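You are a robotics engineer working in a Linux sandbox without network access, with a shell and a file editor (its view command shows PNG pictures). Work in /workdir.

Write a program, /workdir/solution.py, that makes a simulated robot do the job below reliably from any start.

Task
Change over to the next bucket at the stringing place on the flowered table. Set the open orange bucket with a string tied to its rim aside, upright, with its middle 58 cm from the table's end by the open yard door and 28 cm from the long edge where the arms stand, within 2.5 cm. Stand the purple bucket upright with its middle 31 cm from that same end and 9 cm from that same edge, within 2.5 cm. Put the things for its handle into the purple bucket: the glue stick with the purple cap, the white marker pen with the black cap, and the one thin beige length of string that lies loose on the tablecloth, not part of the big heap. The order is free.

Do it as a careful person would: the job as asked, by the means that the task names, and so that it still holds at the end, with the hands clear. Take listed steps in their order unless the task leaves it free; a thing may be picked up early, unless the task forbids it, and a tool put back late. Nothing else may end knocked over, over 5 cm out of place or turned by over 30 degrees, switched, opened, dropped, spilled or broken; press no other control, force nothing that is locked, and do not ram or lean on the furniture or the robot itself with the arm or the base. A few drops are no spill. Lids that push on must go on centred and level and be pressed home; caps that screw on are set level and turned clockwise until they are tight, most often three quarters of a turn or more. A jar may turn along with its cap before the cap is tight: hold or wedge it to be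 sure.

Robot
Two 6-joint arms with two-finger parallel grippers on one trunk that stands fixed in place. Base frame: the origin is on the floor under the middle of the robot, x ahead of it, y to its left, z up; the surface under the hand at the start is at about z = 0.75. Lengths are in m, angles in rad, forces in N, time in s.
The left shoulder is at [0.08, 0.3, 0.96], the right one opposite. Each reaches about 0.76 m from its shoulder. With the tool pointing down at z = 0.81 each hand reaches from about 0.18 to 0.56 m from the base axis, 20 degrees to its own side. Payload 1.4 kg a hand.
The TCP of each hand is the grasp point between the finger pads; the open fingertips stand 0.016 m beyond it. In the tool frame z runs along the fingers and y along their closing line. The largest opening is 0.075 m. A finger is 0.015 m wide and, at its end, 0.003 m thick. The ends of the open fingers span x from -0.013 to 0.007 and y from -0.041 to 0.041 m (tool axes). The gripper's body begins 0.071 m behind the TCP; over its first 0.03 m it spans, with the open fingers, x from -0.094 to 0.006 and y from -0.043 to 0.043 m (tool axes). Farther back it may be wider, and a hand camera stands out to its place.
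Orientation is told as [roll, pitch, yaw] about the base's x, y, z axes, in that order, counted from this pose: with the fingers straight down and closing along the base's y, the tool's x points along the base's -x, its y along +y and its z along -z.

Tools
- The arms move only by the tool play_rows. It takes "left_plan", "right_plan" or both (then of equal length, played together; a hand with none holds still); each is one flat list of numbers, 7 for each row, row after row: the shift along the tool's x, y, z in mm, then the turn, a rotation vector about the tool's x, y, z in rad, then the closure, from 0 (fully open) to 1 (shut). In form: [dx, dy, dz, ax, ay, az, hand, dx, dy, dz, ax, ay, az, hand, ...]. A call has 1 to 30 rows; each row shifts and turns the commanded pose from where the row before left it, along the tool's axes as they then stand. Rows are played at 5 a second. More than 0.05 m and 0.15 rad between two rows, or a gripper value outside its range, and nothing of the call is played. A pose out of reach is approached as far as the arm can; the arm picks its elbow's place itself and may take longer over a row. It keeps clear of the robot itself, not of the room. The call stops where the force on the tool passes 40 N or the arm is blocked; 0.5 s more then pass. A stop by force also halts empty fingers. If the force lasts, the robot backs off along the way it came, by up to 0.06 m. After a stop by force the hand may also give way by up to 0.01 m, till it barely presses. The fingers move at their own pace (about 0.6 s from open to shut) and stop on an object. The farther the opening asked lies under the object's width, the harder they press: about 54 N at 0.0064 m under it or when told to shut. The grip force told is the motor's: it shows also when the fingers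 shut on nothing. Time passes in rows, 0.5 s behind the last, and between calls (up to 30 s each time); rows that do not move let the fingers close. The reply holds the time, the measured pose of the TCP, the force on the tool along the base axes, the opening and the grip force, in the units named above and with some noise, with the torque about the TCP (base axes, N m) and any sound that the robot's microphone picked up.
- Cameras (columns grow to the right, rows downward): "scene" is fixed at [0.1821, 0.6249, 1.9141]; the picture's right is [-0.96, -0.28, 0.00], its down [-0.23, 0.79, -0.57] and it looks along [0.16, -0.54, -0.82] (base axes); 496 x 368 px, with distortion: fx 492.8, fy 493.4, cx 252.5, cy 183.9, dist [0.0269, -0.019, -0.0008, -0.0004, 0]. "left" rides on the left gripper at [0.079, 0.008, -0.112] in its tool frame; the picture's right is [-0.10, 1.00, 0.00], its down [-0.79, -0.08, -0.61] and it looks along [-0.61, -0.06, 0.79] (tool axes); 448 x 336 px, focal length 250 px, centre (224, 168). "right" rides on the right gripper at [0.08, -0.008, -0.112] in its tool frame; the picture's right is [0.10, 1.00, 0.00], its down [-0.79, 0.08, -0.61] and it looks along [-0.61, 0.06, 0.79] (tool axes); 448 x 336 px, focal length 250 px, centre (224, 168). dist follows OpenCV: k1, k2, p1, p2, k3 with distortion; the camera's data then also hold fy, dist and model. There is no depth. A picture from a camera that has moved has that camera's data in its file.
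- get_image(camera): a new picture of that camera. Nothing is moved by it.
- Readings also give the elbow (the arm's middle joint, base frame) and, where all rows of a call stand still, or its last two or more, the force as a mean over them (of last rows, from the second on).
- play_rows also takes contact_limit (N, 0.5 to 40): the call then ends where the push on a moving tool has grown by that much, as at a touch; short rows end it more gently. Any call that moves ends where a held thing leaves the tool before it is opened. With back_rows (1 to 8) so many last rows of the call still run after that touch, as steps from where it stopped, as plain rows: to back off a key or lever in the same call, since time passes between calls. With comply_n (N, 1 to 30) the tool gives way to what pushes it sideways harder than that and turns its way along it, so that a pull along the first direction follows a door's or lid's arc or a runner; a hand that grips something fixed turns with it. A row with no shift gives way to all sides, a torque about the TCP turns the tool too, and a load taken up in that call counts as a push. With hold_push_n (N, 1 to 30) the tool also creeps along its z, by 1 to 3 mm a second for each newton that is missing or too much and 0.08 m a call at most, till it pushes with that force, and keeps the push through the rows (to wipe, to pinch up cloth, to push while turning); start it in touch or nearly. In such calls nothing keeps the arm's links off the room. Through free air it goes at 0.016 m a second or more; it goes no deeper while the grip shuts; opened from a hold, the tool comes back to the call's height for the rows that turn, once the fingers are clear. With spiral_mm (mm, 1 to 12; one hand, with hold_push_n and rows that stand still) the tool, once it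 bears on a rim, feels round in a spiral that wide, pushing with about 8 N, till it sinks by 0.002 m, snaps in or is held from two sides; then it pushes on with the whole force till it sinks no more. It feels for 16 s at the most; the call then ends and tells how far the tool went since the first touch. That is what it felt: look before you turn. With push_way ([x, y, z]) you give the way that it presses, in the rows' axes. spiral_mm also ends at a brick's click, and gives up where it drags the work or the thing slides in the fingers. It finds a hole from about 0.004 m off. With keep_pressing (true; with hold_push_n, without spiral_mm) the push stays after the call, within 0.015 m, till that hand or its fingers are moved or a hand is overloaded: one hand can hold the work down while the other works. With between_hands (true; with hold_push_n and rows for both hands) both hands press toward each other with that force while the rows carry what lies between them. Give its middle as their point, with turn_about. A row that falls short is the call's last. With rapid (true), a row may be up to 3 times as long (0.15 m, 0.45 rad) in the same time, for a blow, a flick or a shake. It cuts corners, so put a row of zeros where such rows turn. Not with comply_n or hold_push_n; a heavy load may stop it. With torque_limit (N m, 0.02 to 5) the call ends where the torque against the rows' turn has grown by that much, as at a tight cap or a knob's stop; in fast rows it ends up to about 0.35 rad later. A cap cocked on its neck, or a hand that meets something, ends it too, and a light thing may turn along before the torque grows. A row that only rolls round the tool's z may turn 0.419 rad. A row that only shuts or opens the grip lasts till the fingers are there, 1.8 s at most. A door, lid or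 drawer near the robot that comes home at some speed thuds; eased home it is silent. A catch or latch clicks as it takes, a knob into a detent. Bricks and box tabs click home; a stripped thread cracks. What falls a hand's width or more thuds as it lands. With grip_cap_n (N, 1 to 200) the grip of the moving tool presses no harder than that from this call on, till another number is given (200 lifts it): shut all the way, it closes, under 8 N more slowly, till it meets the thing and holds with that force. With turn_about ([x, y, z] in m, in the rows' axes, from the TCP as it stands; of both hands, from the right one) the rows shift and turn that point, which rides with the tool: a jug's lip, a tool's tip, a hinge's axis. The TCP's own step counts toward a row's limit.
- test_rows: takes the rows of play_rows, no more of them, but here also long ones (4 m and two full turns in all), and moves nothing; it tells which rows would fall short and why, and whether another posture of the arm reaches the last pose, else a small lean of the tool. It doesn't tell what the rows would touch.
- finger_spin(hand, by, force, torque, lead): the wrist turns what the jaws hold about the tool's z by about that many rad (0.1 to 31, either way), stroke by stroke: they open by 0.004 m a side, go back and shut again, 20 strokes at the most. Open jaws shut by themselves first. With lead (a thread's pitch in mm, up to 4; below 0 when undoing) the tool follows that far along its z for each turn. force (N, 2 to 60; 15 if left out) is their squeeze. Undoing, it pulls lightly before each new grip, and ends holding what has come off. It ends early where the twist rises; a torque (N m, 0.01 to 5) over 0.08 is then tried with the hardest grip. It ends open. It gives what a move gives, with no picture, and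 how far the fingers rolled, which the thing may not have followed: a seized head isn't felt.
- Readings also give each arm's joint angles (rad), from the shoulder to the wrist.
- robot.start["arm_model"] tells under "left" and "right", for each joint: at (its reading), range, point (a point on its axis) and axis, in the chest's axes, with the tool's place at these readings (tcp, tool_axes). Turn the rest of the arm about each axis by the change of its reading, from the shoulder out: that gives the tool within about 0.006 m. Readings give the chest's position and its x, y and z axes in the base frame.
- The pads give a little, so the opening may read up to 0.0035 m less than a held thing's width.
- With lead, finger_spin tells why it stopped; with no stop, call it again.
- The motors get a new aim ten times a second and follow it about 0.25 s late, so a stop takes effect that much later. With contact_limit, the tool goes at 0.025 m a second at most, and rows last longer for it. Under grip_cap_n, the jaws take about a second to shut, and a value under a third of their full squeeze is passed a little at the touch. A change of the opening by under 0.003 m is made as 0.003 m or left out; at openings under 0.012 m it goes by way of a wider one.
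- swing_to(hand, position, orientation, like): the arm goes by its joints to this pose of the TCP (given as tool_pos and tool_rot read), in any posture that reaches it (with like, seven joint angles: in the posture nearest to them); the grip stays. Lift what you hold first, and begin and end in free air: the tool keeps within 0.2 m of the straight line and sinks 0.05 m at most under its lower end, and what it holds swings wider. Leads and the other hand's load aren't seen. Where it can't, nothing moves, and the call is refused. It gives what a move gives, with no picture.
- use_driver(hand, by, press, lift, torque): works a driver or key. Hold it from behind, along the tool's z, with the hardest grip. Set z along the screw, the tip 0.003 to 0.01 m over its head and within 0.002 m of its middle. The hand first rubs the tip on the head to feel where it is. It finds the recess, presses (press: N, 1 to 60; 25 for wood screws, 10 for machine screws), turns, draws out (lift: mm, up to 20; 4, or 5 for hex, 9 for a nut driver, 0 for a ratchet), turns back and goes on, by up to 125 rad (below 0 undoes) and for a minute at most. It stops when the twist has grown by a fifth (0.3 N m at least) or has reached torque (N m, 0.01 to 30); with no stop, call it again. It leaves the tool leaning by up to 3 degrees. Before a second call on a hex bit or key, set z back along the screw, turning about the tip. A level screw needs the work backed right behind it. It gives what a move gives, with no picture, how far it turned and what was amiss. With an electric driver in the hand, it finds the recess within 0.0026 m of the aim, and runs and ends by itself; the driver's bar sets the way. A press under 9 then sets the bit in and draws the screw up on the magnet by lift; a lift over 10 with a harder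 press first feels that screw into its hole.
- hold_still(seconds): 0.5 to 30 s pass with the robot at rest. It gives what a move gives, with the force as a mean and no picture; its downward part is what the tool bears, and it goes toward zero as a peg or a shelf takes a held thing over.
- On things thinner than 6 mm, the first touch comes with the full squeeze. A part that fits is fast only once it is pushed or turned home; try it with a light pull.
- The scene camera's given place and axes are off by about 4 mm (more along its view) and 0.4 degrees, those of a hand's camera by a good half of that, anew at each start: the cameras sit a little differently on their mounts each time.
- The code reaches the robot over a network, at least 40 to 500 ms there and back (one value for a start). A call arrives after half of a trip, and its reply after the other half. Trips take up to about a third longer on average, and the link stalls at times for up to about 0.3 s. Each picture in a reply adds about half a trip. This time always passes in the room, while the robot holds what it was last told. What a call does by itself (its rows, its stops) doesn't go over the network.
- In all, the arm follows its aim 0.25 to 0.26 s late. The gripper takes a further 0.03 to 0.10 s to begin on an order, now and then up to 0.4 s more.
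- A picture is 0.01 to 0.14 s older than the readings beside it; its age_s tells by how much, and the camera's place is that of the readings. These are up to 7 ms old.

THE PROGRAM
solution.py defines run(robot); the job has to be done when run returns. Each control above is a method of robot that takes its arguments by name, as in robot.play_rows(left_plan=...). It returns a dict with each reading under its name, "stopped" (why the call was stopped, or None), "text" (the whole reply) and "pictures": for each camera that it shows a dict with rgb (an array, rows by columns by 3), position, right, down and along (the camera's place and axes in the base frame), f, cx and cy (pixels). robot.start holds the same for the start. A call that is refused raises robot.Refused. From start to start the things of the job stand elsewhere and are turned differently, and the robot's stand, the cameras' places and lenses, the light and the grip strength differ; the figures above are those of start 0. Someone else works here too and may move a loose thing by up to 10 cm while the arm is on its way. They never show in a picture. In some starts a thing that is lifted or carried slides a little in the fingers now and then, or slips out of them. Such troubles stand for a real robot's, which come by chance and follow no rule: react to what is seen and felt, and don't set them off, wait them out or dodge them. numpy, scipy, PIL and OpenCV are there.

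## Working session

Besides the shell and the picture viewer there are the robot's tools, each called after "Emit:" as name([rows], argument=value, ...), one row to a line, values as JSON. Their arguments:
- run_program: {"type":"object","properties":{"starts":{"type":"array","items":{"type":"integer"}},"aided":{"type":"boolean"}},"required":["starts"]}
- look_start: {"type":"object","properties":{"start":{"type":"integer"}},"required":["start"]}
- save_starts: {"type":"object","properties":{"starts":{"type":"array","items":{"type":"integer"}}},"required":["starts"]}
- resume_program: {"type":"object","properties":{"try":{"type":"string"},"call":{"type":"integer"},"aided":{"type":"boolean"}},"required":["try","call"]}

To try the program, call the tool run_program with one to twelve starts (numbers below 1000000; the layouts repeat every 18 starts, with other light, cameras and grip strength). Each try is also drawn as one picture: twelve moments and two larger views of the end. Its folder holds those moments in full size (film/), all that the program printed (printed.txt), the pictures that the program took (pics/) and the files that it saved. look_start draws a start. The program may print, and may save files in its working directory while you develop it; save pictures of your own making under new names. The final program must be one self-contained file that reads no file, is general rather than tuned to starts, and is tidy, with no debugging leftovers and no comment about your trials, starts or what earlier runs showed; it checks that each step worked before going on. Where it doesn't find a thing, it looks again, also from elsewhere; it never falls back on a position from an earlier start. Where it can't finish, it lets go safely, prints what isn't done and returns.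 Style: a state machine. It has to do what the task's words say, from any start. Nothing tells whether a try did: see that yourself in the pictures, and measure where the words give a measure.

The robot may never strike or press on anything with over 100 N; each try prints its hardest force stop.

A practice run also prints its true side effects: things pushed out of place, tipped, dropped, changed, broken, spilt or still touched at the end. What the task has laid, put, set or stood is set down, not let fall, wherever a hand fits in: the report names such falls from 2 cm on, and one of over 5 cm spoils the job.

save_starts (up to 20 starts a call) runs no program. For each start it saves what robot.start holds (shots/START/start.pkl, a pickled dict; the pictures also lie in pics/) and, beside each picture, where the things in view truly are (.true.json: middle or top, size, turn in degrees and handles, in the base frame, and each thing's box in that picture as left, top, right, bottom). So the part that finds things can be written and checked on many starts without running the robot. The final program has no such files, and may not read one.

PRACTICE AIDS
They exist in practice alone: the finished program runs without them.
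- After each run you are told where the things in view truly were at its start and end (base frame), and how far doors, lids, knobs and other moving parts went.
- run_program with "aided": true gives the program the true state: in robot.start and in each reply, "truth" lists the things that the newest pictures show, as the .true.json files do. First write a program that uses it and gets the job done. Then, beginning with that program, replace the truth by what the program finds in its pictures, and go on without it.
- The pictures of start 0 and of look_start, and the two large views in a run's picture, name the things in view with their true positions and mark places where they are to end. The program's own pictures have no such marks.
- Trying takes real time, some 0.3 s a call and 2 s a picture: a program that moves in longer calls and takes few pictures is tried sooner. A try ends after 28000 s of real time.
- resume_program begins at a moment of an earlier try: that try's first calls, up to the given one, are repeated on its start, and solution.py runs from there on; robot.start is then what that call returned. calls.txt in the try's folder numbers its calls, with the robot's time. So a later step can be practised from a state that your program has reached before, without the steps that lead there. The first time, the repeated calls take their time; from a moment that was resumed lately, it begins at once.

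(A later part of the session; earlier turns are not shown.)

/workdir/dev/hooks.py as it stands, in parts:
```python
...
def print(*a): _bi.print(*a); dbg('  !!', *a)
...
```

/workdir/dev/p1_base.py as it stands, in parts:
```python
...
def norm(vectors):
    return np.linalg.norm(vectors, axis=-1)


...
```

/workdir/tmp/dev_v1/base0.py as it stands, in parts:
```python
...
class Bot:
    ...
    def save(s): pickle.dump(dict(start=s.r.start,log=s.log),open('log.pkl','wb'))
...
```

View /workdir/runs/065_start782/film.png

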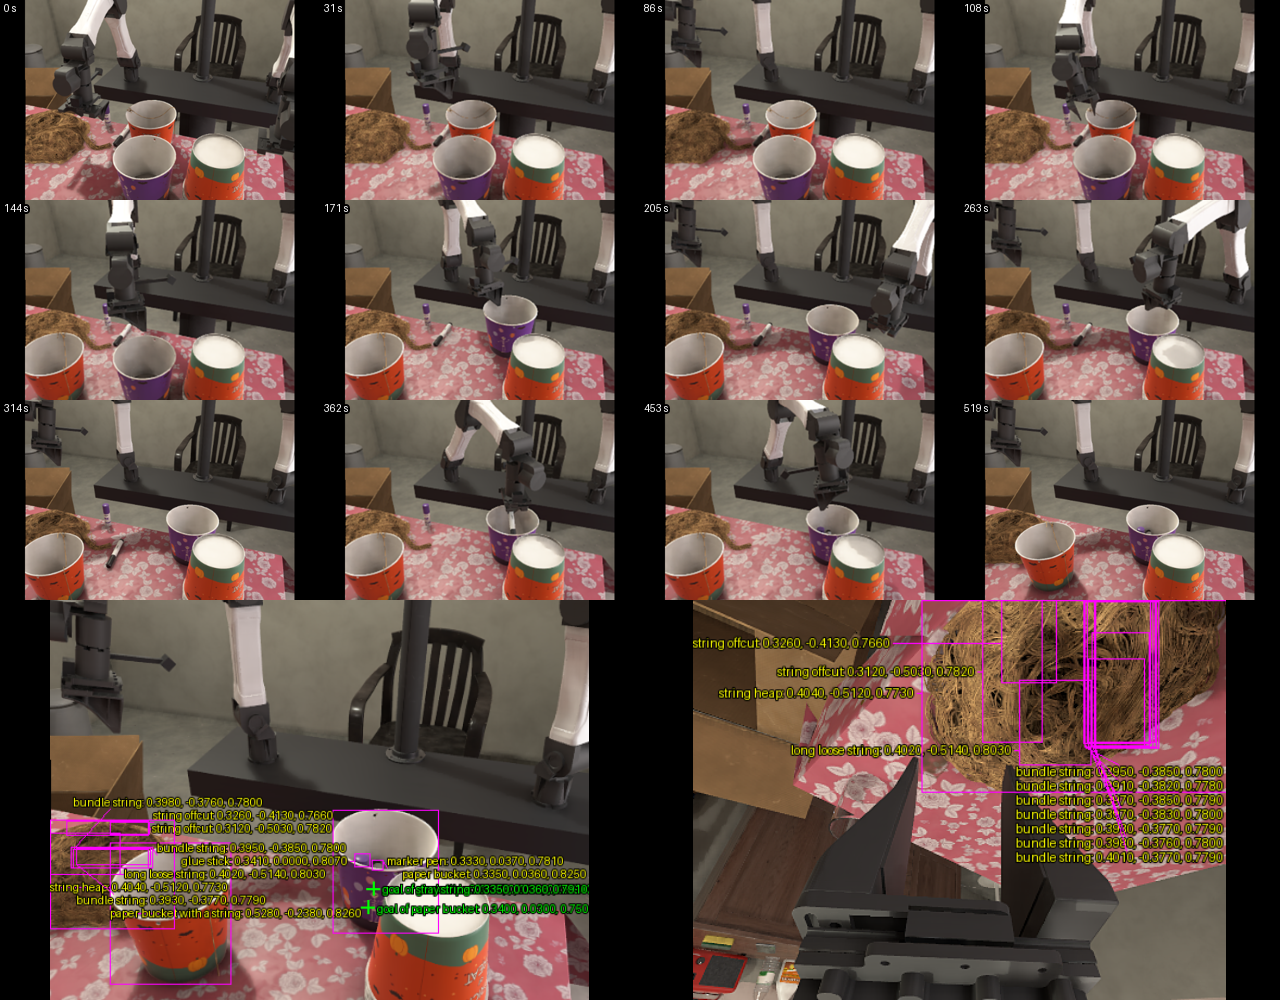

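```bash
cd /workdir && for r in runs/065_start782 runs/064_start764; do echo == $r; grep -n -i -B3 -A4 "left the tool" $r/calls.txt | cut -c1-220; ls $r/pics | wc -l; done; head -5 runs/065_start782/calls.txt | cut -c1-200
python3 - <<'E'
import numpy as np
D={760:((.59,.05),(.58,-.146),(.389,.121)),761:((.54,0),(.53,-.189),(.338,.084)),762:((.59,0),(.578,-.182),(.393,.079)),763:((.54,-.05),(.53,-.233),(.341,.032)),
764:((.54,-.05),(.528,-.238),(.34,.028)),765:((.54,0),(.527,-.192),(.344,.073)),766:((.49,.05),(.479,-.137),(.286,.128)),767:((.59,0),(.581,-.183),(.39,.08)),
768:((.54,-.05),(.532,-.237),(.339,.032)),769:((.54,.05),(.529,-.141),(.337,.133)),770:((.54,.05),(.53,-.14),(.334,.131)),771:((.54,0),(.522,-.187),(.336,.081)),
772:((.59,-.05),(.575,-.241),(.383,.029)),773:((.59,0),(.578,-.19),(.384,.076)),774:((.59,-.05),(.584,-.239),(.386,.034)),775:((.49,.05),(.478,-.138),(.292,.129)),
776:((.59,0),(.578,-.188),(.383,.08)),777:((.49,.05),(.481,-.14),(.286,.136)),778:((.59,.05),(.577,-.139),(.395,.128)),779:((.54,0),(.529,-.183),(.341,.081)),
780:((.59,0),(.578,-.19),(.379,.083)),781:((.54,-.05),(.528,-.232),(.342,.032)),782:((.54,-.05),(.528,-.238),(.335,.036)),783:((.54,0),(.53,-.19),(.34,.076))}
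e=[(k,np.linalg.norm(np.array(o)-p-np.array((-.01,-.19))),np.linalg.norm(np.array(q)-p-np.array((-.2,.08)))) for k,(p,o,q) in D.items()]
print(max(e,key=lambda t:t[1]),max(e,key=lambda t:t[2]))
E
```

```text
== runs/065_start782
82
== runs/064_start764
88
1 1.8 s play_rows
2 4.8 s play_rows
3 6.6 s play_rows
4 9.6 s play_rows
5 10.0 s get_image
(771, np.float64(0.008544003745317547), np.float64(0.004123105625617665)) (780, np.float64(0.0020000000000000104), np.float64(0.011401754250991337))
```

```bash
cd /workdir && ls runs/065_start782/pics | tr '\n' ' '; echo; ls runs/065_start782/film; sed -n 150,241p runs/065_start782/calls.txt | awk '{printf "%s:%s:%s ", $1,$2,$4}'
```

```text
000_left.json 000_left.png 000_right.json 000_right.png 000_scene.json 000_scene.png 006_scene.json 006_scene.png 010_right.json 010_right.png 014_right.json 014_right.png 018_left.json 018_left.png 021_left.json 021_left.png 024_left.json 024_left.png 030_scene.json 030_scene.png 031_right.json 031_right.png 034_right.json 034_right.png 060_right.json 060_right.png 063_scene.json 063_scene.png 064_right.json 064_right.png 092_right.json 092_right.png 096_left.json 096_left.png 097_scene.json 097_scene.png 100_left.json 100_left.png 116_left.json 116_left.png 119_left.json 119_left.png 136_left.json 136_left.png 140_right.json 140_right.png 141_scene.json 141_scene.png 144_right.json 144_right.png 161_scene.json 161_scene.png 164_right.json 164_right.png 165_scene.json 165_scene.png 166_scene.json 166_scene.png 169_right.json 169_right.png 182_right.json 182_right.png 200_right.json 200_right.png 202_right.json 202_right.png 205_right.json 205_right.png 222_right.json 222_right.png 240_right.json 240_right.png 243_scene.json 243_scene.png 244_right.json 244_right.png 246_right.json 246_right.png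 271_right.json 271_right.png 274_scene.json 274_scene.png 
00_0s.png
01_31s.png
02_86s.png
03_108s.png
04_144s.png
05_171s.png
06_205s.png
07_263s.png
08_314s.png
09_362s.png
10_453s.png
11_519s.png
150:344.7:play_rows 151:345.8:play_rows 152:347.5:play_rows 153:349.7:play_rows 154:355.0:play_rows 155:355.4:get_image 156:358.9:play_rows 157:361.7:play_rows 158:362.9:play_rows 159:364.6:play_rows 160:365.9:play_rows 161:367.2:play_rows 162:368.3:play_rows 163:369.4:play_rows 164:370.6:play_rows 165:371.7:play_rows 166:373.2:play_rows 167:376.6:play_rows 168:383.7:play_rows 169:386.8:play_rows 170:388.8:play_rows 171:389.2:get_image 172:394.0:play_rows 173:394.4:get_image 174:400.0:play_rows 175:401.7:play_rows 176:402.2:get_image 177:406.0:play_rows 178:407.2:play_rows 179:408.5:play_rows 180:409.9:play_rows 181:411.2:play_rows 182:412.3:play_rows 183:413.5:play_rows 184:414.6:play_rows 185:415.9:play_rows 186:417.0:play_rows 187:418.1:play_rows 188:419.9:play_rows 189:422.5:play_rows 190:428.9:play_rows 191:429.4:get_image 192:432.7:play_rows 193:433.8:play_rows 194:436.8:play_rows 195:437.9:play_rows 196:439.1:play_rows 197:441.1:play_rows 198:442.2:play_rows 199:443.6:play_rows 200:444.7:play_rows 201:445.9:play_rows 202:447.0:play_rows 203:448.2:play_rows 204:449.9:play_rows 205:453.2:play_rows 206:458.6:play_rows 207:460.3:play_rows 208:460.7:get_image 209:465.9:play_rows 210:467.7:play_rows 211:468.2:get_image 212:469.6:get_image 213:473.5:play_rows 214:474.0:get_image 215:476.5:play_rows 216:477.9:play_rows 217:479.2:play_rows 218:480.6:play_rows 219:481.9:play_rows 220:483.1:play_rows 221:484.3:play_rows 222:485.4:play_rows 223:486.5:play_rows 224:487.7:play_rows 225:489.7:play_rows 226:491.4:play_rows 227:492.5:play_rows 228:495.1:play_rows 229:496.6:play_rows 230:497.9:play_rows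 231:499.3:play_rows 232:500.5:play_rows 233:501.6:play_rows 234:502.8:play_rows 235:504.0:play_rows 236:505.8:play_rows 237:507.8:play_rows 238:508.3:get_image 239:516.4:play_rows 240:517.9:play_rows 241:518.4:get_image 
```

```bash
cd /workdir && python3 - <<'E'
from PIL import Image, ImageDraw
import glob,os
def sheet(run,names,out):
    W,H=372,280
    im=Image.new('RGB',(W*4,H*((len(names)+3)//4)))
    for i,n in enumerate(names):
        p=Image.open(f'{run}/pics/{n}.png').convert('RGB').resize((W,H))
        ImageDraw.Draw(p).text((4,4),n,fill='yellow')
        im.paste(p,(W*(i%4),H*(i//4)))
    im.save(out)
sheet('runs/065_start782',['141_scene','144_right','161_scene','164_right','166_scene','169_right','200_right','240_right'],'tmp/slip782.png')
print(' '.join(sorted(os.path.basename(f)[:-4] for f in glob.glob('runs/064_start764/pics/*.png'))))
E
```

```text
000_left 000_right 000_scene 006_scene 010_right 014_right 018_left 021_left 024_left 030_scene 031_right 058_right 061_scene 062_right 091_right 095_left 096_scene 100_left 118_left 121_left 138_left 144_right 145_scene 148_right 164_scene 167_right 168_scene 169_scene 172_right 187_scene 190_right 191_scene 194_right 207_right 228_right 230_right 233_right 249_right 268_right 272_scene 273_right 275_right 302_right 304_scene
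```

View /workdir/tmp/slip782.png

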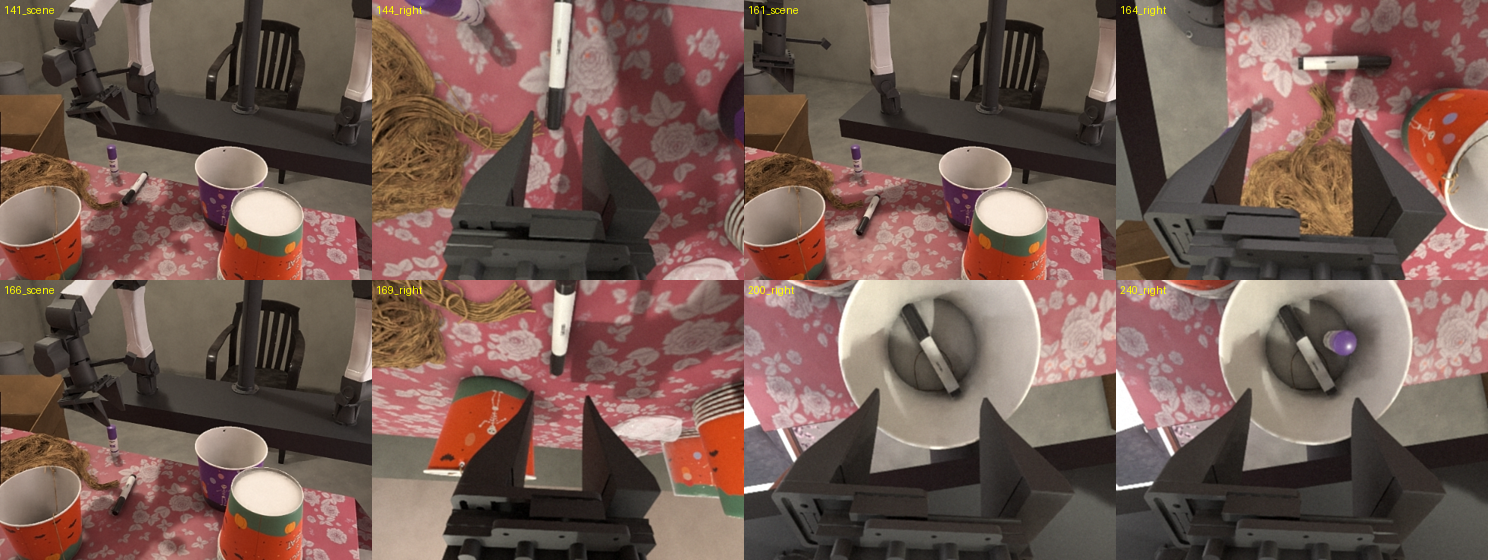

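```bash
cd /workdir && python3 - <<'E'
from PIL import Image, ImageDraw
def sheet(run,names,out):
    W,H=372,280
    im=Image.new('RGB',(W*4,H*((len(names)+3)//4)))
    for i,n in enumerate(names):
        p=Image.open(f'{run}/pics/{n}.png').convert('RGB').resize((W,H))
        ImageDraw.Draw(p).text((4,4),n,fill='yellow')
        im.paste(p,(W*(i%4),H*(i//4)))
    im.save(out)
sheet('runs/064_start764',['145_scene','164_scene','172_right','187_scene','194_right','228_right','268_right','304_scene'],'tmp/slip764.png')
E
cmp solution.py runs/065_start783/solution.py && echo same
```

```text
same
```

View /workdir/tmp/slip764.png

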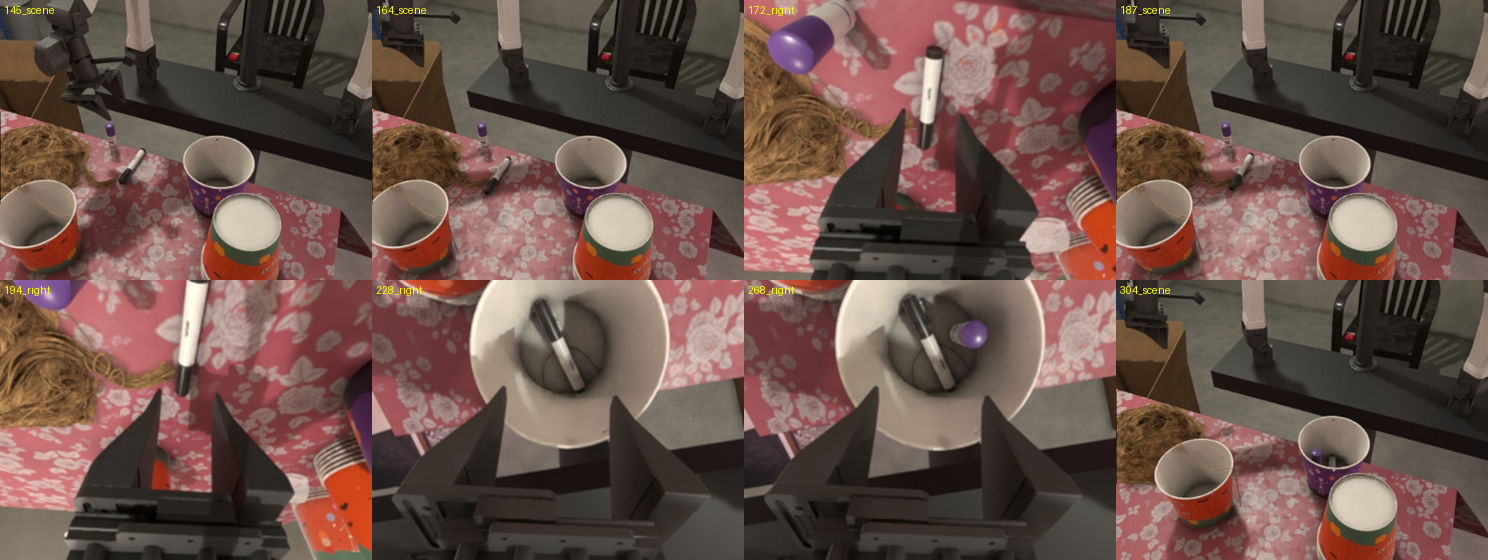

